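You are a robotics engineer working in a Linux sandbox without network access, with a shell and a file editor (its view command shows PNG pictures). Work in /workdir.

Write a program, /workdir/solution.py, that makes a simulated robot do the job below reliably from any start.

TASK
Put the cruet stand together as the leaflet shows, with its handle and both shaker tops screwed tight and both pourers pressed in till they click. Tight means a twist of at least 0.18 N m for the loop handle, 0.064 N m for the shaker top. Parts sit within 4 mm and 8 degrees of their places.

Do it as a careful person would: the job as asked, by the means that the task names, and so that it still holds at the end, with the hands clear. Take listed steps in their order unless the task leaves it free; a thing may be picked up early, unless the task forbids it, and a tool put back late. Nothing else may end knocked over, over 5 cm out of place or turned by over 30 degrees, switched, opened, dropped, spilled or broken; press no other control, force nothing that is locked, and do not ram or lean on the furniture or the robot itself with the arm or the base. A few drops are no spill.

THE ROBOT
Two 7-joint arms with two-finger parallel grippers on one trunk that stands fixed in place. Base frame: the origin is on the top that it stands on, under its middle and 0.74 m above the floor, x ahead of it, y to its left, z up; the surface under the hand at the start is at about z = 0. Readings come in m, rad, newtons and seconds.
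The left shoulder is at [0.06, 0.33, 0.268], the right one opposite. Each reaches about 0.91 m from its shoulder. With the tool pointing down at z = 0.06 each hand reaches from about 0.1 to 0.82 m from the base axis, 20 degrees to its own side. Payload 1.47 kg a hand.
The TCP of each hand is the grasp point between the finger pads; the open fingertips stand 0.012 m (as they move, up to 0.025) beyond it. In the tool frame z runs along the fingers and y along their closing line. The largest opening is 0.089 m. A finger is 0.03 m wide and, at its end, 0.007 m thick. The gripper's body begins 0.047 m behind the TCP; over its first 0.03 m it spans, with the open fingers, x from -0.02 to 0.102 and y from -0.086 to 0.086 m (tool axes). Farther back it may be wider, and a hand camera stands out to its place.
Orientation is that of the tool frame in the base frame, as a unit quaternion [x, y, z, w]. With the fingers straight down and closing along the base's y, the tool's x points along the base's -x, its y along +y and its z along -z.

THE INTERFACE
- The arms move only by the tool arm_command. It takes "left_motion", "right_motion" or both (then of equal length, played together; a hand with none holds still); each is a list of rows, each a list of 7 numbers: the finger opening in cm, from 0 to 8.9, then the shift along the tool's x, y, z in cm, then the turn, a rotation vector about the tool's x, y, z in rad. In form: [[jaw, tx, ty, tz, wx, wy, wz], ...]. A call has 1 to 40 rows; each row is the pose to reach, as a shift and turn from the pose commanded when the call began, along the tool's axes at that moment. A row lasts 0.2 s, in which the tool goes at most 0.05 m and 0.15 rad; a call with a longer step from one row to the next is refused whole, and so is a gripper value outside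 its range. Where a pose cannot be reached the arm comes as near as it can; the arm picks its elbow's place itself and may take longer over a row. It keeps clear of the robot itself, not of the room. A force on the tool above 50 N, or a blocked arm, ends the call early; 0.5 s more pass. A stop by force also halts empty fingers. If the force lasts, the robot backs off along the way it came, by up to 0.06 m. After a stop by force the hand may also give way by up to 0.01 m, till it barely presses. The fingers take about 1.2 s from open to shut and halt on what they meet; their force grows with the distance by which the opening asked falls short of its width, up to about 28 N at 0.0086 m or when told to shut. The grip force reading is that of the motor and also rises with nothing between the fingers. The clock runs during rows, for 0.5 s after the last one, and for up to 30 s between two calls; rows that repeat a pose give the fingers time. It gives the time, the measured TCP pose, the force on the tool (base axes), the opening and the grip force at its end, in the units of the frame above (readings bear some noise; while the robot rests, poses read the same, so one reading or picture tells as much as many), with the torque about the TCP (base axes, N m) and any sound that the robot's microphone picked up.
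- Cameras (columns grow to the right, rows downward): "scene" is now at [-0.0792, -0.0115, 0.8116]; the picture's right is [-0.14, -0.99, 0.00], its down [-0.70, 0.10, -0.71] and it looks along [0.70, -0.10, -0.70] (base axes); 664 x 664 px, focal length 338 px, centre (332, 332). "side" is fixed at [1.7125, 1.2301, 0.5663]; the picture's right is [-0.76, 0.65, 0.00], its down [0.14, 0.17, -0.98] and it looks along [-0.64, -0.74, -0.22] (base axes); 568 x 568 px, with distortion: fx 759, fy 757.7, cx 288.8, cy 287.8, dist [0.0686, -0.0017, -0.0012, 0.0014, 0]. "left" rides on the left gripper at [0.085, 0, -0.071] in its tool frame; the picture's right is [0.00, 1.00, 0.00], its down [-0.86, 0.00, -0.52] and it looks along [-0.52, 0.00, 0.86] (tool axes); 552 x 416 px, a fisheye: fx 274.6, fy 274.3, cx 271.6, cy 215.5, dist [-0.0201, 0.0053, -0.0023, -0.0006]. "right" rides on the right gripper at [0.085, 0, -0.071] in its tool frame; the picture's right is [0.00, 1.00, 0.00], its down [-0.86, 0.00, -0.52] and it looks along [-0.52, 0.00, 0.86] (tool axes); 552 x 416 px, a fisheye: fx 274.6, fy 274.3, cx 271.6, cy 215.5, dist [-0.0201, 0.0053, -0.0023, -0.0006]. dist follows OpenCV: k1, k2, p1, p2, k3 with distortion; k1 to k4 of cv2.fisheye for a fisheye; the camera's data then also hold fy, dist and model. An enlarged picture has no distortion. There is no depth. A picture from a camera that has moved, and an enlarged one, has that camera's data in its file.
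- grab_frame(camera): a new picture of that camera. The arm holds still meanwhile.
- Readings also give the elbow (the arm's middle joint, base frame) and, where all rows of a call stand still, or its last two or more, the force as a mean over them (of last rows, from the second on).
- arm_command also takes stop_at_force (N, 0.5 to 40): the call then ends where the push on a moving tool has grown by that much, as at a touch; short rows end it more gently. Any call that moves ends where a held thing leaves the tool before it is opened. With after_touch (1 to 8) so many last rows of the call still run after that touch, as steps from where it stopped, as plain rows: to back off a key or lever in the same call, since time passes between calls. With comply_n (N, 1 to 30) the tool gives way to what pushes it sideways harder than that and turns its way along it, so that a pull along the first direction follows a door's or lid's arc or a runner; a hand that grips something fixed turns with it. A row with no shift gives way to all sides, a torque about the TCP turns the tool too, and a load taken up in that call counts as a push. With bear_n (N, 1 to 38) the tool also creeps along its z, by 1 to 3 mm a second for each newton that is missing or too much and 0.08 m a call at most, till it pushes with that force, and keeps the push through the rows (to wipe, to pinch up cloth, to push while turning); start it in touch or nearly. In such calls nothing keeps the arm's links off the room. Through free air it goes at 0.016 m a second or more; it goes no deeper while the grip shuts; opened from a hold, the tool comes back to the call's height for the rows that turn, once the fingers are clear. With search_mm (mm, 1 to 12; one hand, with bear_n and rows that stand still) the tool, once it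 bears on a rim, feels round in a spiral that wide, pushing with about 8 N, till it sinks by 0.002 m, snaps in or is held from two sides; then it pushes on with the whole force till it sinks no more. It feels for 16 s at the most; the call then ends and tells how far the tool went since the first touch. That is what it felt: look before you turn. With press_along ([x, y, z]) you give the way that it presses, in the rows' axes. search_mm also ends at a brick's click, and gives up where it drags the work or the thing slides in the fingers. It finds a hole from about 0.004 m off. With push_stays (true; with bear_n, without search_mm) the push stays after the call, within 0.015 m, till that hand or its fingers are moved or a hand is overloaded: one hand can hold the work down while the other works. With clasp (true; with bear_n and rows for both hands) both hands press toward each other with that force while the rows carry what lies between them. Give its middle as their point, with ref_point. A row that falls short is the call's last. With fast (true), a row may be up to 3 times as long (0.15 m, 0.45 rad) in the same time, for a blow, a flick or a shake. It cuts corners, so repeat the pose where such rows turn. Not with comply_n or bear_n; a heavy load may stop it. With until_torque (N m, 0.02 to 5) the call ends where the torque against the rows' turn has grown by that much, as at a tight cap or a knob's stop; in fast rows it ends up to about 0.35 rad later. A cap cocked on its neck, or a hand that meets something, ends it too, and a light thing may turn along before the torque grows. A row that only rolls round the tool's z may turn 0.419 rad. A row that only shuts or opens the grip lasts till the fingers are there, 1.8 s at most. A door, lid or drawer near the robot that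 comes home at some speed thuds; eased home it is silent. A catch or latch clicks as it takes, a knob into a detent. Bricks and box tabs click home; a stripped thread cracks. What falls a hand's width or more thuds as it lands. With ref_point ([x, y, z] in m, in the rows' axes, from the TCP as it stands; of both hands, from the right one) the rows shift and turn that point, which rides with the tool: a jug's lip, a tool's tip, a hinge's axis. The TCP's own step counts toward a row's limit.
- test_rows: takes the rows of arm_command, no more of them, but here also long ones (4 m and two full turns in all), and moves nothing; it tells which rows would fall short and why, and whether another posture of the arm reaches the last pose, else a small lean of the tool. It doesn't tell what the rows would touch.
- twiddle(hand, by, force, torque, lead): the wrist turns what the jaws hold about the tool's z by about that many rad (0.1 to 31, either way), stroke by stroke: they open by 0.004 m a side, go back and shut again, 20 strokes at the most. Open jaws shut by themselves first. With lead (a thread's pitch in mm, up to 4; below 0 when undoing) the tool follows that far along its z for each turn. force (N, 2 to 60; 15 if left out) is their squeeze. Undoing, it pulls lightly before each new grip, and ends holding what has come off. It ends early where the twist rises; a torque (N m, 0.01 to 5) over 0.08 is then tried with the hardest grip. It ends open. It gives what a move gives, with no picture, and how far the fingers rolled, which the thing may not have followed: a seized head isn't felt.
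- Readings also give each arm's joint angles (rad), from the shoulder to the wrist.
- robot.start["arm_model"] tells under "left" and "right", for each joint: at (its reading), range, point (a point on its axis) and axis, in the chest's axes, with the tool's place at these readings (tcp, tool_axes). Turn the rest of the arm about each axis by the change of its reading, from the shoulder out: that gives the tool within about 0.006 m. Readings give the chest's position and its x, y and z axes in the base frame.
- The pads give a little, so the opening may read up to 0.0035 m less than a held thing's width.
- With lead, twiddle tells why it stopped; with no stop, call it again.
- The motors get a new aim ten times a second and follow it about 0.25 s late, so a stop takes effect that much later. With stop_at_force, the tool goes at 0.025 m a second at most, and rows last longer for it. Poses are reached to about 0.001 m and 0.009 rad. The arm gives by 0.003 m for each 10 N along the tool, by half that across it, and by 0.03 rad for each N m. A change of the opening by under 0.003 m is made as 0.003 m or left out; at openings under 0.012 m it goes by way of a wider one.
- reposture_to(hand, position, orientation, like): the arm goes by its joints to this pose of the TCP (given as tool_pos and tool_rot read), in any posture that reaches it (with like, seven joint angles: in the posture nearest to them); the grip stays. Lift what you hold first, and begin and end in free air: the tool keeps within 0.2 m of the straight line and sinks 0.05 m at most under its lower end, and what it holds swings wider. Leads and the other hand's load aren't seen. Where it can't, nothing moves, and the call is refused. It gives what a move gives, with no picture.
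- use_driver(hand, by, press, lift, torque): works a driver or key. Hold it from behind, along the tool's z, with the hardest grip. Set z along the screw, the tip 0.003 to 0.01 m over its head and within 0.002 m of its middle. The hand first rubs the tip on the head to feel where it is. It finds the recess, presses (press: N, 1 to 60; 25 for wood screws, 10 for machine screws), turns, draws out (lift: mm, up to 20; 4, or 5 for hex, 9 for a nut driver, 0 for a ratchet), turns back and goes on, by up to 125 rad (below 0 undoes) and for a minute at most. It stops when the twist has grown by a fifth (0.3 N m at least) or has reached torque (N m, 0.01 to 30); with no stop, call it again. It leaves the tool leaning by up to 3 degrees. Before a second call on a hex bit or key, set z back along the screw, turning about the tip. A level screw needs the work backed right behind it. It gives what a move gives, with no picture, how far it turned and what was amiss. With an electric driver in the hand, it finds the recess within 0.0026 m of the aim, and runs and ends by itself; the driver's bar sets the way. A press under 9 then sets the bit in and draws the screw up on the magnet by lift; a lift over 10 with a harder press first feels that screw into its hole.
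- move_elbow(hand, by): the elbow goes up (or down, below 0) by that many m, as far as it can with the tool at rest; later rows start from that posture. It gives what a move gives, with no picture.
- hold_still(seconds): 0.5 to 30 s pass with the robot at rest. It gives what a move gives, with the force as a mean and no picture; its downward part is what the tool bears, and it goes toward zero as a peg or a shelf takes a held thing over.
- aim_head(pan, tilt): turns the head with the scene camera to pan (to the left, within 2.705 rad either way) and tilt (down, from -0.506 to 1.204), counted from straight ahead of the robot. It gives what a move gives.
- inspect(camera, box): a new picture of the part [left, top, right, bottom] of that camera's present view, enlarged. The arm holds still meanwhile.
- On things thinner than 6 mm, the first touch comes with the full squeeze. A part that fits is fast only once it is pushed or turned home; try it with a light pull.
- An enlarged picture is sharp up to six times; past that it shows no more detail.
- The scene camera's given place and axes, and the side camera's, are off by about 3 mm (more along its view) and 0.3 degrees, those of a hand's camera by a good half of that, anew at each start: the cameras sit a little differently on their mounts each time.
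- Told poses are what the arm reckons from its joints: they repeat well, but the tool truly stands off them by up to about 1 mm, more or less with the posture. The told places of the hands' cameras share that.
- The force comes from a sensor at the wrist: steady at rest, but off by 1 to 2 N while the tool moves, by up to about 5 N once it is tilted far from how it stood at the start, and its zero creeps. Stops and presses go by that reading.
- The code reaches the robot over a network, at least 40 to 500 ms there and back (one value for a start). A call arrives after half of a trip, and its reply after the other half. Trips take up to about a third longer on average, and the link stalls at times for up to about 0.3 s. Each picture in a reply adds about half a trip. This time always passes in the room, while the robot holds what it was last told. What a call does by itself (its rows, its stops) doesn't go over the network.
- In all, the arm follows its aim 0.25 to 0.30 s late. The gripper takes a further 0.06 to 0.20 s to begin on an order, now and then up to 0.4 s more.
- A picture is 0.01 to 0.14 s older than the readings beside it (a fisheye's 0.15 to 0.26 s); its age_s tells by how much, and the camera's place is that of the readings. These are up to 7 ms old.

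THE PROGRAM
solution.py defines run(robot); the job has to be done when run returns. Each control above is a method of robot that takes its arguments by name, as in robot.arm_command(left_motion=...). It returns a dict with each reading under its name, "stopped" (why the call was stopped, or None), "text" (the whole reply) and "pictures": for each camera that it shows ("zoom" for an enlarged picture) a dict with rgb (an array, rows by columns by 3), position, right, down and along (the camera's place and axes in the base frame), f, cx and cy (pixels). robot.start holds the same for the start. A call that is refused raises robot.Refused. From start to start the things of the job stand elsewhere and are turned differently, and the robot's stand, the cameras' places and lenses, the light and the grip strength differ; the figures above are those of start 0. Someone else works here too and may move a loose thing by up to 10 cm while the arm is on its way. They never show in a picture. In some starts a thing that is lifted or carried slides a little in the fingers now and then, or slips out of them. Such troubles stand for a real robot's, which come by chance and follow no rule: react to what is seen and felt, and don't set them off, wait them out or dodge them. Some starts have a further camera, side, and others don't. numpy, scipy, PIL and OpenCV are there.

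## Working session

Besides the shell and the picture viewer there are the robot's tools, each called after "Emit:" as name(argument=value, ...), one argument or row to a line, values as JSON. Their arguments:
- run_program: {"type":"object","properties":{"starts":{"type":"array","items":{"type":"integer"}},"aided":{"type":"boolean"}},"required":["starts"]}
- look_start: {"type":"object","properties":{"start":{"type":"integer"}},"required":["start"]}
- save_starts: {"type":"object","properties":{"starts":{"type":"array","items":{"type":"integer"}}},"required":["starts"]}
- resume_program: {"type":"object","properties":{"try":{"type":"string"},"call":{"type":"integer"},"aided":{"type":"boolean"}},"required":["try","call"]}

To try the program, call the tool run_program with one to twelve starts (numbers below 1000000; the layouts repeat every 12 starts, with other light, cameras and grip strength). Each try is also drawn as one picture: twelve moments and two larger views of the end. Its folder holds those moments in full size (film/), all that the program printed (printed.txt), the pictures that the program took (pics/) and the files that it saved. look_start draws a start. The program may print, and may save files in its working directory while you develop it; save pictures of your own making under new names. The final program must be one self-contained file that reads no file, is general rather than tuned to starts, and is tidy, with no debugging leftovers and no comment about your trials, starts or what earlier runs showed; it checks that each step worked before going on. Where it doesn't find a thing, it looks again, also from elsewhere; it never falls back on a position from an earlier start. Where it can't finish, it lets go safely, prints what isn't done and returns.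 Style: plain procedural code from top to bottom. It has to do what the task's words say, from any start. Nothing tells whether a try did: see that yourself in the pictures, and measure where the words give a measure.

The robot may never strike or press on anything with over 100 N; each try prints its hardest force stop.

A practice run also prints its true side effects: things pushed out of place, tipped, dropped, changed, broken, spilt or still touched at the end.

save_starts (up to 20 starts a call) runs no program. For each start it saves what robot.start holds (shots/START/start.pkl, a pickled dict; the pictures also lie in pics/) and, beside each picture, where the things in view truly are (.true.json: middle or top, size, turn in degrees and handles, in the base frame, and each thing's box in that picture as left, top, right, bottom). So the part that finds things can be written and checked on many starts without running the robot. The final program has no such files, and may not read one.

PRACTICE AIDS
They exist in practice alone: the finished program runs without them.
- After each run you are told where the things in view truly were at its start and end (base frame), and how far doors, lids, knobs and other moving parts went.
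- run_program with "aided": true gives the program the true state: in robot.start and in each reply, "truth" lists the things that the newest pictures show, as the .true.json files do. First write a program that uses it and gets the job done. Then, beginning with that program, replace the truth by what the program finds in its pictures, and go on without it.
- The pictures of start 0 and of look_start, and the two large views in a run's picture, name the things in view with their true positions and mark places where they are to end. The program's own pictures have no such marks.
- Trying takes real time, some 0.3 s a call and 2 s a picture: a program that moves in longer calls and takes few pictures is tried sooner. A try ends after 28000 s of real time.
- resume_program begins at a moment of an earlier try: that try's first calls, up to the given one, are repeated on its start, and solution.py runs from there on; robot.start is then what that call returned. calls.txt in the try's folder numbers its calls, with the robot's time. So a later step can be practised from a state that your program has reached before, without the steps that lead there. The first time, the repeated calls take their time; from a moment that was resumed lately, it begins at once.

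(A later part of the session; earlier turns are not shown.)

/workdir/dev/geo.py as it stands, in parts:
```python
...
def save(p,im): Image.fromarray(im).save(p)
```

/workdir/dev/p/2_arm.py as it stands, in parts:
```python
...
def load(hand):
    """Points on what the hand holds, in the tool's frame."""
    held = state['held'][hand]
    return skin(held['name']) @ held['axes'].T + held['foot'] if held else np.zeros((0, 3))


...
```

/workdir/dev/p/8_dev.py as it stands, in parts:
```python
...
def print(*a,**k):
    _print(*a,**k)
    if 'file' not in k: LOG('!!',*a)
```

Emit:
run_program(
  starts=[100,101,102,103,104,105,106,107],
)

```text
start 100: the program ran to its end; ended at 1189 s after 626 calls; force stops 0; side effects: none; picture: runs/048_start100/film.png
truly, at the start (base frame, m): cruet stand dish middle [0.627, -0.084, 0.044], turned -78.0 degrees; ring carrier middle [0.467, -0.416, 0.038], turned 93.0 degrees; oil cruet middle [0.619, -0.353, 0.059], turned 93.0 degrees; vinegar cruet middle [0.447, 0.105, 0.059], turned 90.0 degrees; salt shaker middle [0.547, 0.105, 0.035], turned 90.0 degrees; pepper shaker middle [0.623, -0.433, 0.035], turned 93.0 degrees; toothpick holder middle [0.637, 0.1, 0.038], turned 90.0 degrees; loop handle middle [0.566, -0.511, 0.052], turned 93.0 degrees; pourer middle [0.485, 0.283, 0.016], turned -39.0 degrees; pourer middle [0.657, 0.176, 0.016], turned 58.0 degrees; shaker top middle [0.591, 0.345, 0.009], turned -152.0 degrees; shaker top middle [0.556, 0.157, 0.013], turned -49.0 degrees; cruet leaflet middle [0.219, -0.264, 0.133], turned 91.0 degrees; right cruet tray middle [0.547, 0.175, 0.008], turned 90.0 degrees; red staff t-shirt middle [0.512, 0.487, 0.044], its own corners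 (two of the hem, then the upper outer ends) [[0.521, 0.393, 0.005], [0.493, 0.497, 0.002], [0.642, 0.406, 0.012], [0.453, 0.417, 0.001]], the middle of its top edge [0.545, 0.598, 0.005], 12% lying open; left cruet tray middle [0.523, -0.433, 0.01], turned 93.0 degrees
truly, at the end (base frame, m): cruet stand dish middle [0.503, -0.1, 0.044], turned -21.0 degrees; ring carrier middle [0.496, -0.096, 0.04], turned -112.0 degrees; oil cruet middle [0.545, -0.078, 0.061], turned 120.0 degrees; vinegar cruet middle [0.519, -0.143, 0.061], turned 78.0 degrees; salt shaker middle [0.497, -0.047, 0.037], turned 93.0 degrees; pepper shaker middle [0.461, -0.134, 0.037], turned -57.0 degrees; toothpick holder middle [0.457, -0.081, 0.04], turned -162.0 degrees; loop handle middle [0.503, -0.1, 0.122], turned -109.0 degrees; pourer middle [0.519, -0.143, 0.131], turned -1.0 degrees; pourer middle [0.545, -0.078, 0.131], turned 37.0 degrees; shaker top middle [0.497, -0.047, 0.065], turned -29.0 degrees; shaker top middle [0.461, -0.134, 0.065], turned -19.0 degrees; red staff t-shirt middle [0.512, 0.487, 0.044], its own corners (two of the hem, then the upper outer ends) [[0.521, 0.393, 0.005], [0.493, 0.497, 0.002], [0.642, 0.406, 0.012], [0.453, 0.417, 0.001]], the middle of its top edge [0.545, 0.598, 0.005], 12% lying open; left cruet tray middle [0.523, -0.433, 0.01], turned 93.0 degrees; cruet leaflet middle [0.219, -0.264, 0.133], turned 91.0 degrees
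Mishap: the pourer 1 is not where it should be.
The cruet stand is together.

start 101: the program ran to its end; ended at 1168 s after 685 calls; force stops 0; side effects: none; picture: runs/048_start101/film.png
truly, at the start (base frame, m): cruet stand dish middle [0.586, -0.139, 0.044], turned 12.0 degrees; ring carrier middle [0.47, -0.462, 0.038], turned 98.0 degrees; oil cruet middle [0.616, -0.387, 0.059], turned 98.0 degrees; vinegar cruet middle [0.468, 0.095, 0.059], turned 96.0 degrees; salt shaker middle [0.567, 0.106, 0.035], turned 96.0 degrees; pepper shaker middle [0.627, -0.466, 0.035], turned 98.0 degrees; toothpick holder middle [0.657, 0.111, 0.038], turned 96.0 degrees; loop handle middle [0.577, -0.548, 0.052], turned 98.0 degrees; pourer middle [0.673, 0.288, 0.016], turned -13.0 degrees; pourer middle [0.584, 0.257, 0.016], turned -43.0 degrees; shaker top middle [0.468, 0.194, 0.013], turned 83.0 degrees; shaker top middle [0.56, 0.185, 0.013], turned 75.0 degrees; cruet leaflet middle [0.223, -0.038, 0.133], turned 86.0 degrees; right cruet tray middle [0.56, 0.176, 0.008], turned 96.0 degrees; red staff t-shirt middle [0.513, 0.487, 0.044], its own corners (two of the hem, then the upper outer ends) [[0.521, 0.392, 0.005], [0.494, 0.497, 0.002], [0.642, 0.406, 0.012], [0.453, 0.417, 0.001]], the middle of its top edge [0.545, 0.597, 0.005], 12% lying open
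truly, at the end (base frame, m): cruet stand dish middle [0.541, -0.102, 0.044], turned 86.0 degrees; ring carrier middle [0.533, -0.102, 0.04], turned -94.0 degrees; oil cruet middle [0.573, -0.069, 0.061], turned 157.0 degrees; vinegar cruet middle [0.569, -0.14, 0.061], turned 99.0 degrees; salt shaker middle [0.519, -0.053, 0.037], turned 160.0 degrees; pepper shaker middle [0.51, -0.148, 0.037], turned 5.0 degrees; toothpick holder middle [0.49, -0.098, 0.04], turned -15.0 degrees; loop handle middle [0.541, -0.102, 0.122], turned -87.0 degrees; pourer middle [0.573, -0.069, 0.131], turned 93.0 degrees; pourer middle [0.569, -0.14, 0.131], turned -69.0 degrees; shaker top middle [0.519, -0.053, 0.065], turned 35.0 degrees; shaker top middle [0.51, -0.148, 0.065], turned 123.0 degrees; red staff t-shirt middle [0.513, 0.487, 0.044], its own corners (two of the hem, then the upper outer ends) [[0.521, 0.392, 0.005], [0.494, 0.497, 0.002], [0.642, 0.406, 0.012], [0.453, 0.417, 0.001]], the middle of its top edge [0.545, 0.597, 0.005], 12% lying open; left cruet tray middle [0.527, -0.474, 0.01], turned 98.0 degrees
Mishap: the left hand did not get where it should: it fell short.
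The cruet stand is together.

start 102: the program ran to its end; ended at 1167 s after 586 calls; force stops 0; side effects: none; picture: runs/048_start102/film.png
truly, at the start (base frame, m): cruet stand dish middle [0.563, -0.036, 0.044], turned 49.0 degrees; ring carrier middle [0.437, -0.322, 0.038], turned 81.0 degrees; oil cruet middle [0.598, -0.292, 0.059], turned 81.0 degrees; vinegar cruet middle [0.389, 0.264, 0.059], turned 89.0 degrees; salt shaker middle [0.489, 0.261, 0.035], turned 89.0 degrees; pepper shaker middle [0.585, -0.371, 0.035], turned 81.0 degrees; toothpick holder middle [0.579, 0.254, 0.038], turned 89.0 degrees; loop handle middle [0.514, -0.436, 0.052], turned 81.0 degrees; pourer middle [0.445, 0.474, 0.015], turned 97.0 degrees; pourer middle [0.391, 0.329, 0.016], turned -118.0 degrees; shaker top middle [0.607, 0.337, 0.013], turned -64.0 degrees; shaker top middle [0.481, 0.35, 0.013], turned 137.0 degrees; cruet leaflet middle [0.169, 0.002, 0.133], turned 87.0 degrees; right cruet tray middle [0.491, 0.331, 0.008], turned 89.0 degrees
truly, at the end (base frame, m): cruet stand dish middle [0.499, 0.007, 0.044], turned -51.0 degrees; ring carrier middle [0.505, 0.012, 0.04], turned 129.0 degrees; oil cruet middle [0.499, -0.04, 0.061], turned 151.0 degrees; vinegar cruet middle [0.454, 0.016, 0.061], turned 90.0 degrees; salt shaker middle [0.548, -0.013, 0.037], turned -60.0 degrees; pepper shaker middle [0.491, 0.059, 0.037], turned 159.0 degrees; toothpick holder middle [0.538, 0.038, 0.04], turned 158.0 degrees; loop handle middle [0.499, 0.007, 0.122], turned 130.0 degrees; pourer middle [0.499, -0.04, 0.131], turned -98.0 degrees; pourer middle [0.454, 0.016, 0.131], turned -164.0 degrees; shaker top middle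 [0.491, 0.059, 0.065], turned -175.0 degrees; shaker top middle [0.548, -0.013, 0.065], turned -132.0 degrees; red staff t-shirt middle [0.462, 0.637, 0.044], its own corners (two of the hem, then the upper outer ends) [[0.471, 0.543, 0.005], [0.443, 0.647, 0.002], [0.592, 0.556, 0.012], [0.403, 0.567, 0.001]], the middle of its top edge [0.495, 0.748, 0.005], 12% lying open; left cruet tray middle [0.487, -0.35, 0.01], turned 81.0 degrees; right cruet tray middle [0.491, 0.331, 0.008], turned 89.0 degrees
The cruet stand is together.

start 103: the program ran to its end; ended at 1486 s after 741 calls; force stops 0; side effects: none; picture: runs/048_start103/film.png
truly, at the start (base frame, m): cruet stand dish middle [0.516, 0.134, 0.044], turned 83.0 degrees; ring carrier middle [0.42, -0.179, 0.038], turned 88.0 degrees; oil cruet middle [0.577, -0.13, 0.059], turned 88.0 degrees; vinegar cruet middle [0.397, 0.355, 0.059], turned 90.0 degrees; salt shaker middle [0.497, 0.355, 0.035], turned 90.0 degrees; pepper shaker middle [0.573, -0.21, 0.035], turned 88.0 degrees; toothpick holder middle [0.587, 0.35, 0.038], turned 90.0 degrees; loop handle middle [0.511, -0.283, 0.052], turned 88.0 degrees; pourer middle [0.411, 0.452, 0.016], turned -83.0 degrees; pourer middle [0.496, 0.588, 0.012], turned 29.0 degrees; shaker top middle [0.535, 0.417, 0.013], turned -179.0 degrees; shaker top middle [0.472, 0.435, 0.013], turned 14.0 degrees; right cruet tray middle [0.497, 0.425, 0.008], turned 90.0 degrees; cruet leaflet middle [0.176, -0.006, 0.133], turned 93.0 degrees; left cruet tray middle [0.474, -0.201, 0.01], turned 88.0 degrees
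truly, at the end (base frame, m): cruet stand dish middle [0.518, 0.07, 0.044], turned 100.0 degrees; ring carrier middle [0.517, 0.078, 0.04], turned -170.0 degrees; oil cruet middle [0.58, -0.103, 0.059], turned 85.0 degrees; vinegar cruet middle [0.397, 0.355, 0.059], turned 90.0 degrees; salt shaker middle [0.497, 0.355, 0.035], turned 90.0 degrees; pepper shaker middle [0.573, -0.182, 0.035], turned 85.0 degrees; toothpick holder middle [0.587, 0.35, 0.038], turned 90.0 degrees; loop handle middle [0.516, 0.102, 0.047], turned -36.0 degrees; pourer middle [0.411, 0.452, 0.016], turned -83.0 degrees; pourer middle [0.496, 0.588, 0.012], turned 29.0 degrees; shaker top middle [0.535, 0.417, 0.013], turned -179.0 degrees; shaker top middle [0.472, 0.435, 0.013], turned 14.0 degrees; right cruet tray middle [0.497, 0.425, 0.008], turned 90.0 degrees; red staff t-shirt middle [0.463, 0.737, 0.044], its own corners (two of the hem, then the upper outer ends) [[0.472, 0.642, 0.005], [0.444, 0.747, 0.002], [0.592, 0.656, 0.012], [0.403, 0.667, 0.001]], the middle of its top edge [0.495, 0.848, 0.005], 12% lying open
Mishap: the handle is not in its seat.
Mishap: the handle does not come tight.
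Mishap: the fingers did not get hold of the handle.
Mishap: the fingers did not get hold of the handle.
Mishap: the fingers did not get hold of the handle.
Mishap: the fingers did not get hold of the handle.
Mishap: the fingers did not get hold of the handle.
Mishap: the fingers did not get hold of the handle.
Mishap: the fingers did not get hold of the handle.
Mishap: the fingers did not get hold of the handle.
Mishap: the fingers did not get hold of the handle.
Mishap: the fingers did not get hold of the handle.
Not done: screwing on the handle; setting in the holder; setting in the pepper; setting in the salt; screwing on top 1; screwing on top 2; setting in the oil; setting in the vinegar; pressing in pourer 1; pressing in pourer 2.

start 104: the program ran to its end; ended at 1158 s after 629 calls; force stops 0; side effects: none; picture: runs/048_start104/film.png
truly, at the start (base frame, m): cruet stand dish middle [0.613, -0.135, 0.044], turned 176.0 degrees; ring carrier middle [0.492, -0.409, 0.038], turned 91.0 degrees; oil cruet middle [0.646, -0.353, 0.059], turned 91.0 degrees; vinegar cruet middle [0.447, 0.105, 0.059], turned 90.0 degrees; salt shaker middle [0.547, 0.105, 0.035], turned 90.0 degrees; pepper shaker middle [0.647, -0.433, 0.035], turned 91.0 degrees; toothpick holder middle [0.637, 0.1, 0.038], turned 90.0 degrees; loop handle middle [0.588, -0.508, 0.052], turned 91.0 degrees; pourer middle [0.629, 0.316, 0.015], turned 66.0 degrees; pourer middle [0.481, 0.153, 0.016], turned 159.0 degrees; shaker top middle [0.584, 0.162, 0.013], turned 5.0 degrees; shaker top middle [0.553, 0.342, 0.009], turned 46.0 degrees; cruet leaflet middle [0.223, -0.028, 0.133], turned 100.0 degrees; right cruet tray middle [0.547, 0.175, 0.008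], turned 90.0 degrees; left cruet tray middle [0.547, -0.429, 0.01], turned 91.0 degrees; red staff t-shirt middle [0.512, 0.487, 0.044], its own corners (two of the hem, then the upper outer ends) [[0.521, 0.393, 0.005], [0.493, 0.497, 0.002], [0.642, 0.406, 0.012], [0.453, 0.417, 0.001]], the middle of its top edge [0.545, 0.598, 0.005], 12% lying open
truly, at the end (base frame, m): cruet stand dish middle [0.5, -0.1, 0.044], turned -112.0 degrees; ring carrier middle [0.492, -0.097, 0.04], turned -112.0 degrees; oil cruet middle [0.541, -0.079, 0.061], turned 110.0 degrees; vinegar cruet middle [0.514, -0.145, 0.061], turned 79.0 degrees; salt shaker middle [0.493, -0.046, 0.037], turned 104.0 degrees; pepper shaker middle [0.457, -0.135, 0.037], turned -89.0 degrees; toothpick holder middle [0.453, -0.081, 0.04], turned -171.0 degrees; loop handle middle [0.5, -0.1, 0.122], turned -112.0 degrees; pourer middle [0.541, -0.079, 0.131], turned 38.0 degrees; pourer middle [0.514, -0.145, 0.131], turned -110.0 degrees; shaker top middle [0.457, -0.135, 0.065], turned -54.0 degrees; shaker top middle [0.493, -0.046, 0.065], turned 170.0 degrees; red staff t-shirt middle [0.512, 0.487, 0.044], its own corners (two of the hem, then the upper outer ends) [[0.521, 0.393, 0.005], [0.493, 0.497, 0.002], [0.642, 0.406, 0.012], [0.453, 0.417, 0.001]], the middle of its top edge [0.545, 0.598, 0.005], 12% lying open; left cruet tray middle [0.547, -0.429, 0.01], turned 91.0 degrees
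Mishap: the dish has slipped out of the fingers.
The cruet stand is together.

start 105: the program ran to its end; ended at 1329 s after 613 calls; force stops 0; side effects: none; picture: runs/048_start105/film.png
truly, at the start (base frame, m): cruet stand dish middle [0.589, -0.125, 0.044], turned -151.0 degrees; ring carrier middle [0.476, -0.408, 0.038], turned 87.0 degrees; oil cruet middle [0.633, -0.362, 0.059], turned 87.0 degrees; vinegar cruet middle [0.463, 0.099, 0.059], turned 90.0 degrees; salt shaker middle [0.563, 0.099, 0.035], turned 90.0 degrees; pepper shaker middle [0.629, -0.442, 0.035], turned 87.0 degrees; toothpick holder middle [0.653, 0.093, 0.038], turned 90.0 degrees; loop handle middle [0.565, -0.513, 0.052], turned 87.0 degrees; pourer middle [0.527, 0.221, 0.016], turned -136.0 degrees; pourer middle [0.449, 0.318, 0.014], turned 109.0 degrees; shaker top middle [0.624, 0.272, 0.013], turned 17.0 degrees; shaker top middle [0.58, 0.18, 0.013], turned 35.0 degrees; right cruet tray middle [0.563, 0.169, 0.008], turned 90.0 degrees; cruet leaflet middle [0.231, -0.037, 0.133], turned 98.0 degrees; red staff t-shirt middle [0.513, 0.487, 0.044], its own corners (two of the hem, then the upper outer ends) [[0.521, 0.392, 0.005], [0.494, 0.497, 0.002], [0.642, 0.406, 0.012], [0.453, 0.417, 0.001]], the middle of its top edge [0.545, 0.597, 0.005], 12% lying open
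truly, at the end (base frame, m): cruet stand dish middle [0.5, -0.114, 0.044], turned -130.0 degrees; ring carrier middle [0.494, -0.109, 0.04], turned -131.0 degrees; oil cruet middle [0.547, -0.106, 0.061], turned 98.0 degrees; vinegar cruet middle [0.5, -0.161, 0.061], turned 60.0 degrees; salt shaker middle [0.512, -0.061, 0.037], turned 67.0 degrees; pepper shaker middle [0.451, -0.133, 0.037], turned -120.0 degrees; toothpick holder middle [0.463, -0.081, 0.04], turned 159.0 degrees; loop handle middle [0.5, -0.114, 0.122], turned -129.0 degrees; pourer middle [0.547, -0.106, 0.131], turned 61.0 degrees; pourer middle [0.5, -0.161, 0.131], turned -101.0 degrees; shaker top middle [0.512, -0.061, 0.065], turned -85.0 degrees; shaker top middle [0.451, -0.133, 0.065], turned 49.0 degrees; red staff t-shirt middle [0.513, 0.487, 0.044], its own corners (two of the hem, then the upper outer ends) [[0.521, 0.392, 0.005], [0.494, 0.497, 0.002], [0.642, 0.406, 0.012], [0.453, 0.417, 0.001]], the middle of its top edge [0.545, 0.597, 0.005], 12% lying open; left cruet tray middle [0.529, -0.431, 0.01], turned 87.0 degrees
The cruet stand is together.

start 106: the program ran to its end; ended at 1244 s after 726 calls; force stops 0; side effects: none; picture: runs/048_start106/film.png
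truly, at the start (base frame, m): cruet stand dish middle [0.637, -0.096, 0.044], turned 179.0 degrees; ring carrier middle [0.498, -0.452, 0.038], turned 80.0 degrees; oil cruet middle [0.659, -0.424, 0.059], turned 80.0 degrees; vinegar cruet middle [0.456, 0.109, 0.059], turned 87.0 degrees; salt shaker middle [0.556, 0.104, 0.035], turned 87.0 degrees; pepper shaker middle [0.646, -0.503, 0.035], turned 80.0 degrees; toothpick holder middle [0.646, 0.095, 0.038], turned 87.0 degrees; loop handle middle [0.574, -0.566, 0.052], turned 80.0 degrees; pourer middle [0.459, 0.224, 0.016], turned -68.0 degrees; pourer middle [0.51, 0.162, 0.016], turned 151.0 degrees; shaker top middle [0.583, 0.154, 0.013], turned 40.0 degrees; shaker top middle [0.664, 0.19, 0.013], turned 177.0 degrees; cruet leaflet middle [0.232, -0.117, 0.133], turned 92.0 degrees; right cruet tray middle [0.56, 0.174, 0.008], turned 87.0 degrees; red staff t-shirt middle [0.513, 0.487, 0.044], its own corners (two of the hem, then the upper outer ends) [[0.521, 0.392, 0.005], [0.494, 0.497, 0.002], [0.642, 0.406, 0.012], [0.453, 0.417, 0.001]], the middle of its top edge [0.545, 0.597, 0.005], 12% lying open
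truly, at the end (base frame, m): cruet stand dish middle [0.507, -0.1, 0.044], turned -113.0 degrees; ring carrier middle [0.5, -0.096, 0.04], turned -112.0 degrees; oil cruet middle [0.548, -0.078, 0.061], turned 119.0 degrees; vinegar cruet middle [0.522, -0.144, 0.061], turned 66.0 degrees; salt shaker middle [0.501, -0.047, 0.037], turned 107.0 degrees; pepper shaker middle [0.464, -0.133, 0.037], turned -26.0 degrees; toothpick holder middle [0.461, -0.08, 0.04], turned -45.0 degrees; loop handle middle [0.507, -0.1, 0.122], turned -111.0 degrees; pourer middle [0.548, -0.078, 0.131], turned 60.0 degrees; pourer middle [0.522, -0.144, 0.131], turned -112.0 degrees; shaker top middle [0.501, -0.047, 0.065], turned -29.0 degrees; shaker top middle [0.464, -0.133, 0.065], turned 128.0 degrees; red staff t-shirt middle [0.513, 0.487, 0.044], its own corners (two of the hem, then the upper outer ends) [[0.521, 0.392, 0.005], [0.494, 0.497, 0.002], [0.642, 0.406, 0.012], [0.453, 0.417, 0.001]], the middle of its top edge [0.545, 0.597, 0.005], 12% lying open; left cruet tray middle [0.548, -0.481, 0.01], turned 80.0 degrees
Mishap: the fingers did not get hold of the top 1.
The cruet stand is together.

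start 107: the program ran to its end; ended at 1098 s after 622 calls; force stops 0; side effects: none; picture: runs/048_start107/film.png
truly, at the start (base frame, m): cruet stand dish middle [0.524, -0.066, 0.044], turned 64.0 degrees; ring carrier middle [0.431, -0.323, 0.038], turned 92.0 degrees; oil cruet middle [0.583, -0.263, 0.059], turned 92.0 degrees; vinegar cruet middle [0.397, 0.255, 0.059], turned 90.0 degrees; salt shaker middle [0.497, 0.255, 0.035], turned 90.0 degrees; pepper shaker middle [0.586, -0.343, 0.035], turned 92.0 degrees; toothpick holder middle [0.587, 0.25, 0.038], turned 90.0 degrees; loop handle middle [0.528, -0.42, 0.052], turned 92.0 degrees; pourer middle [0.514, 0.468, 0.014], turned 93.0 degrees; pourer middle [0.441, 0.425, 0.016], turned -75.0 degrees; shaker top middle [0.478, 0.334, 0.013], turned 153.0 degrees; shaker top middle [0.401, 0.365, 0.013], turned -43.0 degrees; cruet leaflet middle [0.164, 0.015, 0.133], turned 88.0 degrees; right cruet tray middle [0.497, 0.325, 0.008], turned 90.0 degrees
truly, at the end (base frame, m): cruet stand dish middle [0.501, 0.01, 0.044], turned 38.0 degrees; ring carrier middle [0.508, 0.014, 0.04], turned 128.0 degrees; oil cruet middle [0.501, -0.037, 0.061], turned 153.0 degrees; vinegar cruet middle [0.456, 0.019, 0.061], turned 89.0 degrees; salt shaker middle [0.55, -0.011, 0.037], turned -101.0 degrees; pepper shaker middle [0.493, 0.061, 0.037], turned 142.0 degrees; toothpick holder middle [0.542, 0.041, 0.04], turned 168.0 degrees; loop handle middle [0.501, 0.01, 0.122], turned 129.0 degrees; pourer middle [0.501, -0.037, 0.131], turned -120.0 degrees; pourer middle [0.456, 0.019, 0.131], turned -128.0 degrees; shaker top middle [0.493, 0.061, 0.065], turned -129.0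 degrees; shaker top middle [0.55, -0.011, 0.065], turned 46.0 degrees; red staff t-shirt middle [0.462, 0.637, 0.044], its own corners (two of the hem, then the upper outer ends) [[0.471, 0.543, 0.005], [0.443, 0.647, 0.002], [0.592, 0.556, 0.012], [0.403, 0.567, 0.001]], the middle of its top edge [0.495, 0.748, 0.005], 12% lying open; left cruet tray middle [0.486, -0.341, 0.01], turned 92.0 degrees; right cruet tray middle [0.497, 0.325, 0.008], turned 90.0 degrees
The cruet stand is together.
```

View /workdir/runs/048_start103/film.png

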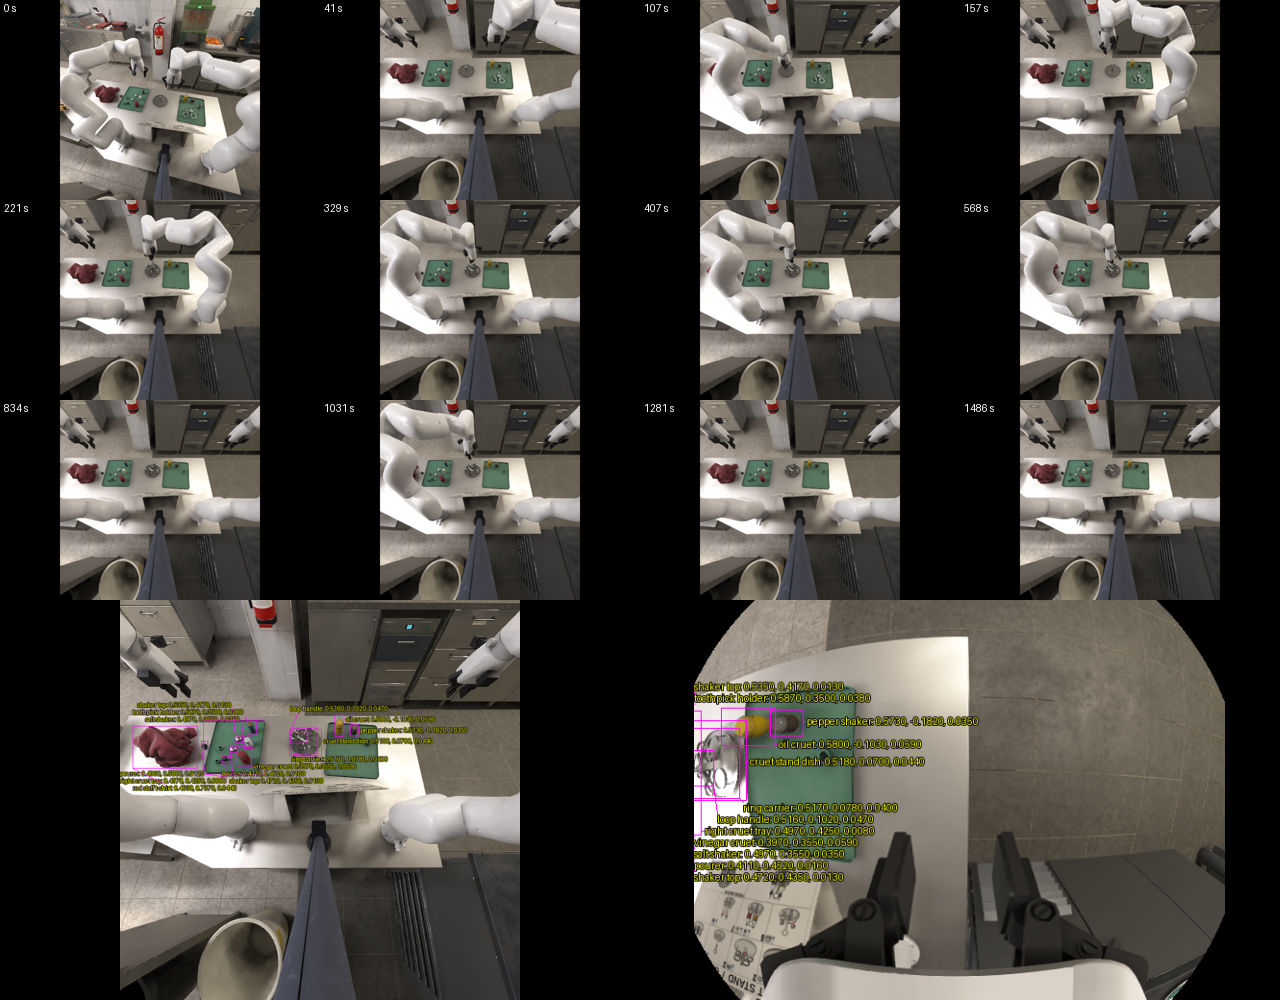

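```bash
cd /workdir; cp solution.py dev/sol_048.py; ls runs/048_start103; ls runs/048_start103/pics | wc -l; sed -n 75,190p runs/048_start103/calls.txt | cut -c1-170
```

```text
calls.txt
film
film.png
pics
printed.txt
solution.py
668
75 156.6 s arm_command
76 158.1 s reposture_to
77 162.3 s arm_command
78 162.6 s inspect
79 164.9 s arm_command
80 166.3 s reposture_to
81 171.6 s arm_command
82 171.9 s inspect
83 173.4 s arm_command
84 173.8 s inspect
85 175.3 s arm_command
86 177.8 s arm_command
87 179.7 s arm_command
88 184.8 s arm_command
89 185.1 s inspect
90 185.7 s inspect
91 187.1 s arm_command
92 196.0 s arm_command
93 197.5 s arm_command
94 199.1 s arm_command
95 201.0 s arm_command
96 201.3 s inspect
97 205.9 s arm_command
98 206.3 s inspect
99 207.8 s arm_command
100 208.2 s inspect
101 211.9 s arm_command
102 214.4 s arm_command
103 216.2 s arm_command
104 220.9 s arm_command
105 221.3 s inspect
106 221.9 s inspect
107 223.3 s arm_command
108 226.8 s arm_command
109 228.7 s arm_command
110 230.5 s arm_command
111 230.9 s inspect
112 234.8 s arm_command
113 239.0 s arm_command
114 240.3 s arm_command
115 241.6 s arm_command
116 242.9 s reposture_to
117 246.7 s arm_command
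118 247.1 s inspect
119 247.7 s inspect
120 248.3 s inspect
121 248.8 s inspect
122 252.1 s arm_command
123 252.4 s inspect
124 253.1 s inspect
125 253.7 s inspect
126 254.2 s inspect
127 257.0 s arm_command
128 257.3 s inspect
129 257.9 s inspect
130 258.4 s inspect
131 259.0 s inspect
132 260.5 s arm_command
133 261.9 s reposture_to
134 265.2 s arm_command
135 265.6 s inspect
136 266.1 s inspect
137 266.6 s inspect
138 267.2 s inspect
139 268.8 s arm_command
140 270.2 s reposture_to
141 272.6 s arm_command
142 272.9 s inspect
143 273.5 s inspect
144 274.1 s inspect
145 274.6 s inspect
146 277.7 s arm_command
147 278.0 s inspect
148 278.6 s inspect
149 279.2 s inspect
150 279.8 s inspect
151 311.2 s arm_command
152 312.3 s reposture_to
153 316.7 s arm_command
154 317.0 s inspect
155 318.5 s arm_command
156 318.9 s inspect
157 320.4 s arm_command
158 322.8 s arm_command
159 324.7 s arm_command
160 326.0 s arm_command
161 329.0 s arm_command
162 330.3 s arm_command
163 331.6 s arm_command
164 333.0 s arm_command
165 334.2 s arm_command
166 335.4 s arm_command
167 336.5 s arm_command
168 337.6 s arm_command
169 338.7 s arm_command
170 339.8 s arm_command
171 340.8 s arm_command
172 341.9 s arm_command
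173 342.9 s arm_command
174 344.0 s arm_command
175 345.1 s arm_command
176 346.1 s arm_command
177 347.2 s arm_command
178 348.3 s arm_command
179 349.6 s arm_command
180 351.4 s arm_command
181 352.8 s arm_command
182 355.1 s arm_command
183 357.8 s arm_command
184 360.1 s arm_command
185 361.4 s arm_command
186 367.1 s arm_command
187 368.3 s arm_command
188 370.6 s arm_command
189 374.0 s arm_command
190 376.3 s arm_command
```

```bash
cd /workdir; ls runs/048_start103/pics | sed -n 50,110p | tr '\n' ' '; cat dev/mont.py | head -30
```

```text
039_zoom.png 042_zoom.json 042_zoom.png 043_zoom.json 043_zoom.png 044_zoom.json 044_zoom.png 045_zoom.json 045_zoom.png 050_zoom.json 050_zoom.png 053_zoom.json 053_zoom.png 072_zoom.json 072_zoom.png 075_zoom.json 075_zoom.png 077_zoom.json 077_zoom.png 080_zoom.json 080_zoom.png 086_zoom.json 086_zoom.png 091_zoom.json 091_zoom.png 096_zoom.json 096_zoom.png 101_zoom.json 101_zoom.png 103_zoom.json 103_zoom.png 110_zoom.json 110_zoom.png 111_zoom.json 111_zoom.png 118_zoom.json 118_zoom.png 120_zoom.json 120_zoom.png 123_zoom.json 123_zoom.png 129_zoom.json 129_zoom.png 130_zoom.json 130_zoom.png 135_zoom.json 135_zoom.png 143_zoom.json 143_zoom.png 144_zoom.json 144_zoom.png 146_zoom.json 146_zoom.png 147_zoom.json 147_zoom.png 149_zoom.json 149_zoom.png 150_zoom.json 150_zoom.png 151_zoom.json 151_zoom.png import sys,glob
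from PIL import Image, ImageDraw
out=sys.argv[1]; cols=int(sys.argv[2]); sz=int(sys.argv[3]); fs=sys.argv[4:]
rows=(len(fs)+cols-1)//cols
im=Image.new('RGB',(cols*sz,rows*sz))
for i,f in enumerate(fs):
    a=Image.open(f).convert('RGB'); k=sz/max(a.size); a=a.resize((int(a.size[0]*k),int(a.size[1]*k)),Image.LANCZOS)
    ImageDraw.Draw(a).text((2,2),'/'.join(f.split('/')[-3:]).replace('/pics','').replace('.png',''),fill=(255,0,255))
    im.paste(a,((i%cols)*sz,(i//cols)*sz))
im.save(out)
```

```bash
cd /workdir; P=runs/048_start103/pics; python3 dev/mont.py /tmp/m.png 3 480 $P/118_zoom.png $P/120_zoom.png $P/123_zoom.png $P/129_zoom.png $P/130_zoom.png $P/135_zoom.png; ls $P | grep png | sed -n 78,110p | tr '\n' ' '
```

```text
315_zoom.png 317_zoom.png 318_zoom.png 319_zoom.png 320_zoom.png 324_zoom.png 326_zoom.png 327_zoom.png 328_zoom.png 332_zoom.png 333_zoom.png 334_zoom.png 335_zoom.png 339_zoom.png 340_zoom.png 341_zoom.png 342_zoom.png 344_zoom.png 345_zoom.png 346_zoom.png 347_zoom.png 352_zoom.png 354_zoom.png 361_zoom.png 362_zoom.png 363_zoom.png 364_zoom.png 366_zoom.png 367_zoom.png 368_zoom.png 369_zoom.png 374_zoom.png 375_zoom.png 
```

View /tmp/m.png

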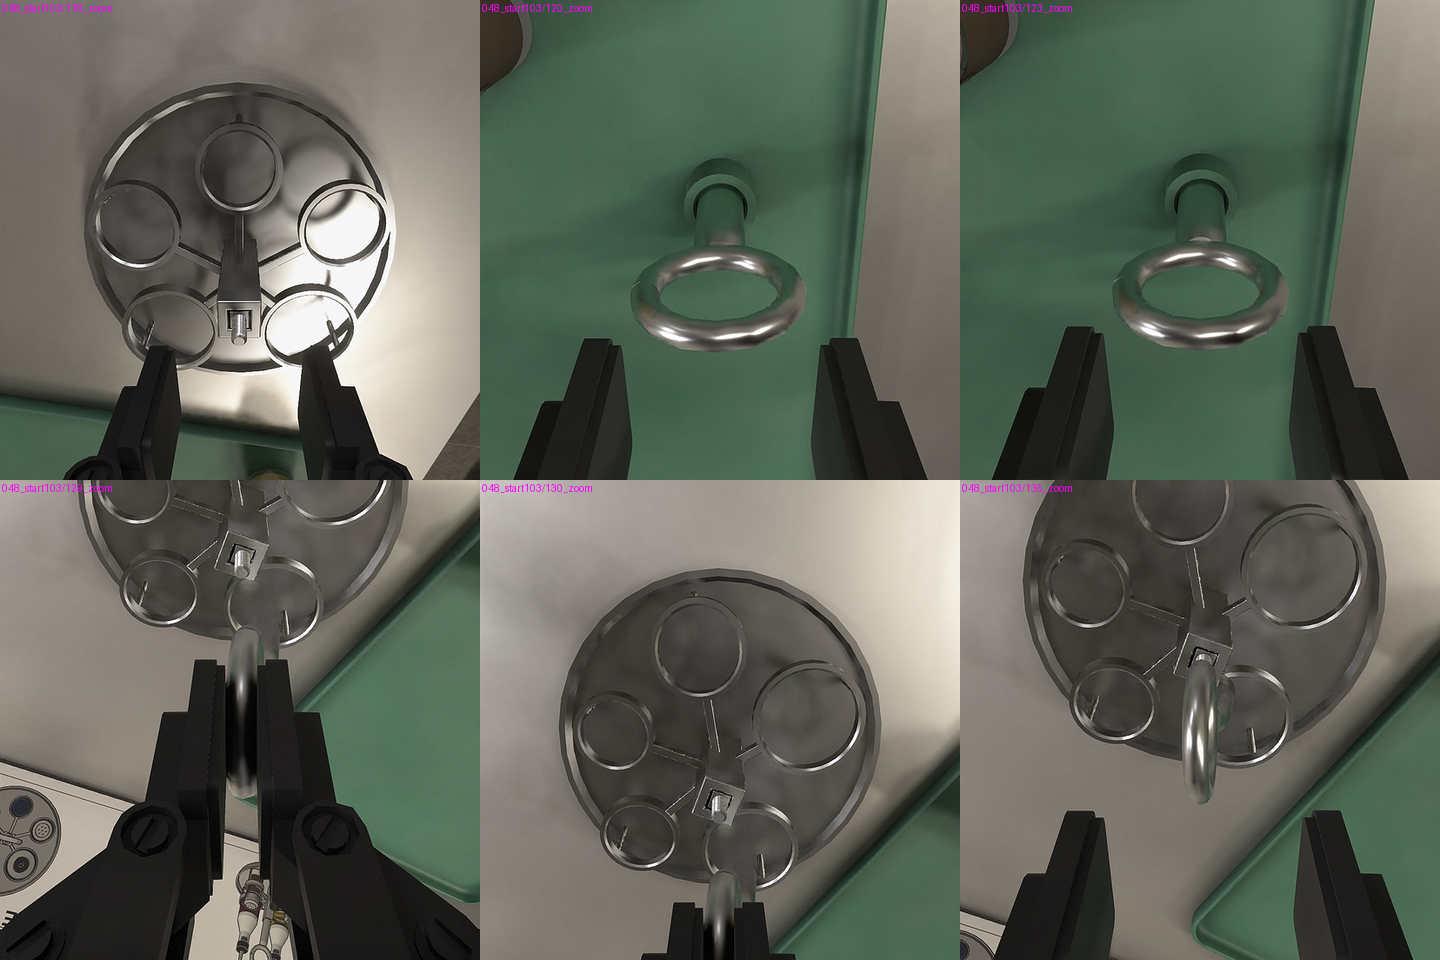

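```bash
cd /workdir; ls runs/048_start107/pics | grep png | sed -n 34,50p | tr '\n' ' '; python3 - <<'E'
from PIL import Image
P='/workdir/runs/048_start103/pics/'
ims=[]
for n,box in (('129',(.3,.0,.7,.7)),('130',(.3,.5,.7,1)),('135',(.3,.2,.7,.75))):
    a=Image.open(P+n+'_zoom.png'); w,h=a.size; print(a.size)
    c=a.crop((int(box[0]*w),int(box[1]*h),int(box[2]*w),int(box[3]*h))); k=900/c.size[1]; ims.append(c.resize((int(c.size[0]*k),900),Image.LANCZOS))
W=sum(i.size[0] for i in ims); m=Image.new('RGB',(W,900)); x=0
for i in ims: m.paste(i,(x,0)); x+=i.size[0]
m.save('/tmp/m.png')
E
```

```text
090_zoom.png 092_zoom.png 101_zoom.png 103_zoom.png 108_zoom.png 112_zoom.png 115_zoom.png 121_zoom.png 122_zoom.png 129_zoom.png 131_zoom.png 134_zoom.png 140_zoom.png 141_zoom.png 146_zoom.png 148_zoom.png 150_zoom.png (552, 552)
(552, 552)
(552, 552)
```

View /tmp/m.png

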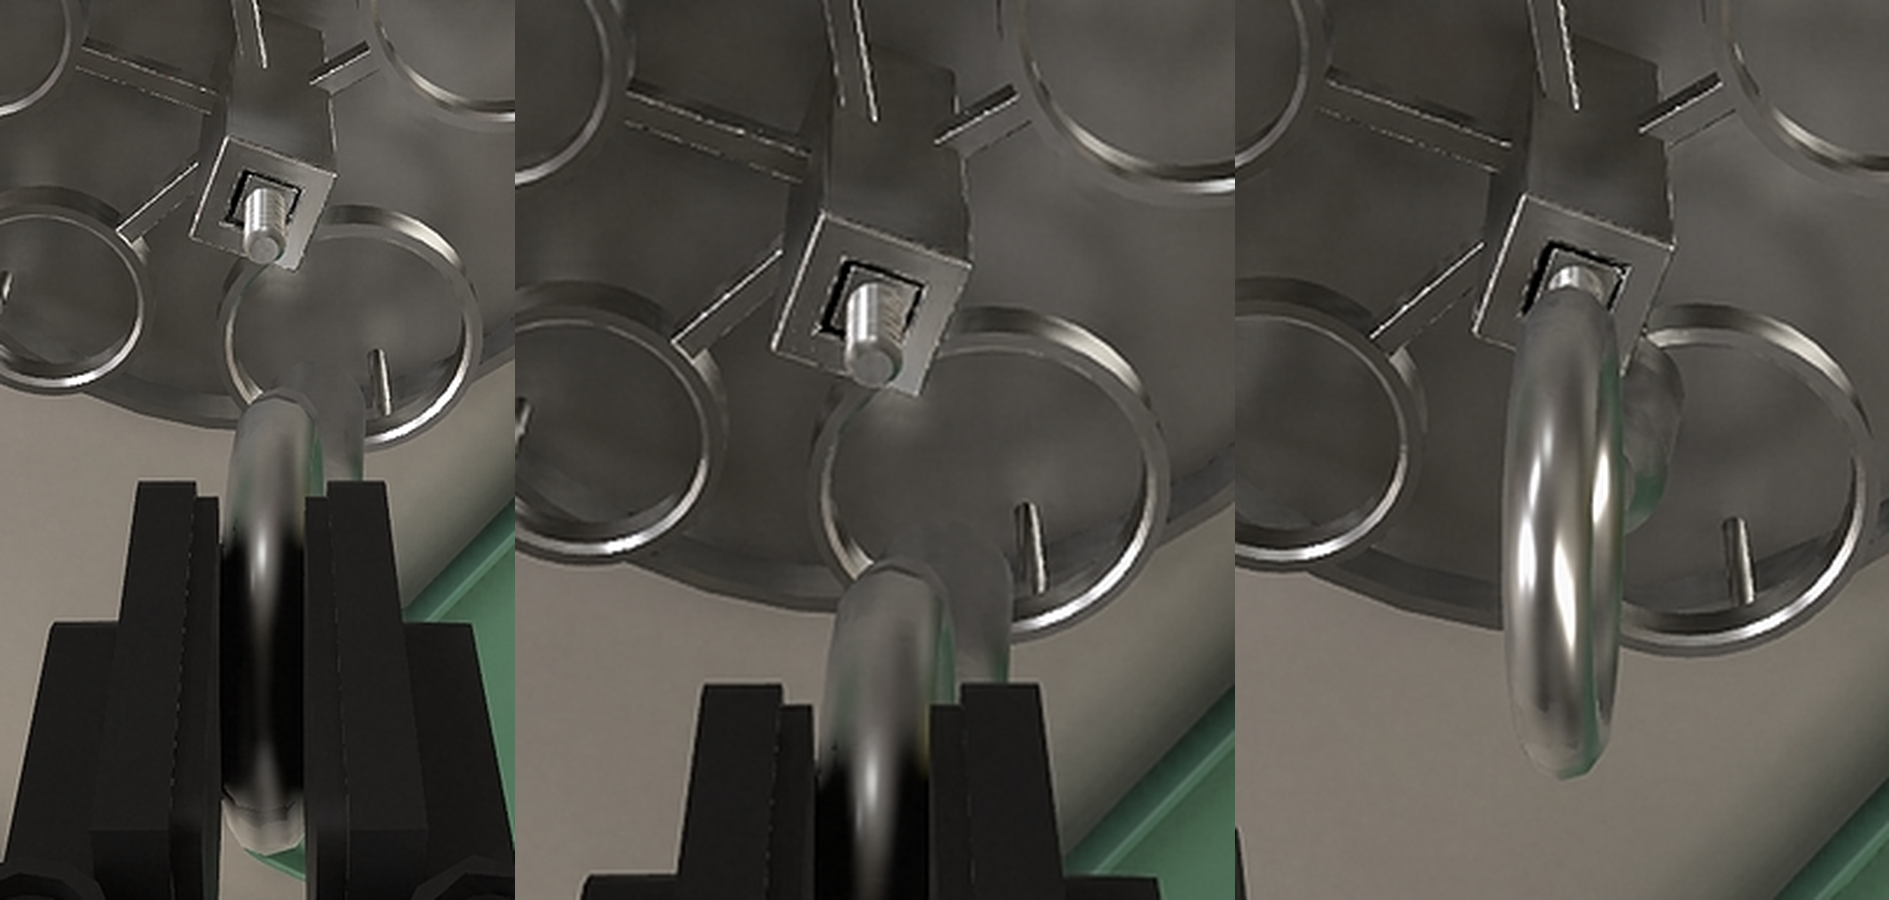

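```bash
cd /workdir; python3 - <<'E'
import json,glob,numpy as np,re
from PIL import Image, ImageDraw
# find the in-hand picture of the handle: first pair of consecutive inspect pictures after the carrier's pair
ims=[]
for s in range(100,108):
    P=f'/workdir/runs/048_start{s}/pics/'
    ns=sorted(int(re.findall(r'(\d+)_zoom',f)[0]) for f in glob.glob(P+'*_zoom.png'))
    pairs=[n for i,n in enumerate(ns[1:-2],1) if ns[i+1]==n+1 and ns[i-1]<n-2 and ns[i+2]>n+3]
    print(s,pairs[:6])
    cand=[n for n in pairs if 2<json.load(open(P+f'{n:03d}_zoom.json'))['position'][2]*10<2.9]
    for n in pairs[:4]:
        j=json.load(open(P+f'{n:03d}_zoom.json')); print('   ',n,np.round(j['position'],3),j['f'])
E
```

```text
100 [113, 132, 227, 251, 270, 287]
    113 [ 0.487 -0.016  0.25 ] 322.9
    132 [ 0.574 -0.057  0.259] 597.8
    227 [0.494 0.06  0.145] 558.8
    251 [ 0.346 -0.083  0.163] 609.2
101 [103, 123, 222, 243, 279, 297]
    103 [ 0.525 -0.017  0.252] 306.8
    123 [ 0.614 -0.058  0.259] 568.6
    222 [0.552 0.06  0.145] 559.7
    243 [ 0.385 -0.082  0.164] 574.9
102 [116, 137, 234, 257, 277, 295]
    116 [0.483 0.094 0.25 ] 313.8
    137 [0.573 0.052 0.259] 584.0
    234 [0.489 0.168 0.146] 550.8
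    257 [0.343 0.026 0.165] 590.3
103 [110, 129]
    110 [0.504 0.154 0.25 ] 319.3
    129 [0.591 0.111 0.258] 582.8
104 [160, 178, 273, 296, 316, 333]
    160 [ 0.485 -0.016  0.251] 293.8
    178 [ 0.571 -0.057  0.258] 544.7
    273 [0.509 0.058 0.146] 559.7
    296 [ 0.342 -0.082  0.164] 558.3
105 [112, 134, 253, 272, 288, 395]
    112 [ 0.484 -0.027  0.25 ] 305.0
    134 [ 0.572 -0.068  0.259] 565.8
    253 [ 0.344 -0.093  0.164] 574.0
    272 [ 0.641 -0.041  0.164] 567.5
106 [108, 127, 224, 245, 264, 325]
    108 [ 0.488 -0.016  0.252] 298.2
    127 [ 0.576 -0.058  0.259] 555.0
    224 [0.513 0.058 0.146] 578.4
    245 [ 0.348 -0.083  0.164] 564.1
107 [121, 140, 238, 262, 282, 300]
    121 [0.486 0.094 0.25 ] 293.5
    140 [0.575 0.052 0.259] 543.2
    238 [0.529 0.163 0.145] 534.8
    262 [0.347 0.028 0.165] 557.8
```

```bash
cd /workdir; python3 - <<'E'
from PIL import Image, ImageDraw
L={100:132,101:123,102:137,103:129,104:178,105:134,106:127,107:140}
m=Image.new('RGB',(8*200,800))
for i,(s,n) in enumerate(L.items()):
    a=Image.open(f'/workdir/runs/048_start{s}/pics/{n:03d}_zoom.png').convert('RGB').crop((230,50,330,450)).resize((200,800),Image.LANCZOS)
    ImageDraw.Draw(a).text((2,2),str(s),fill=(255,0,255)); m.paste(a,(200*i,0))
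m.save('/tmp/m.png')
E
```

```text
(no output)
```

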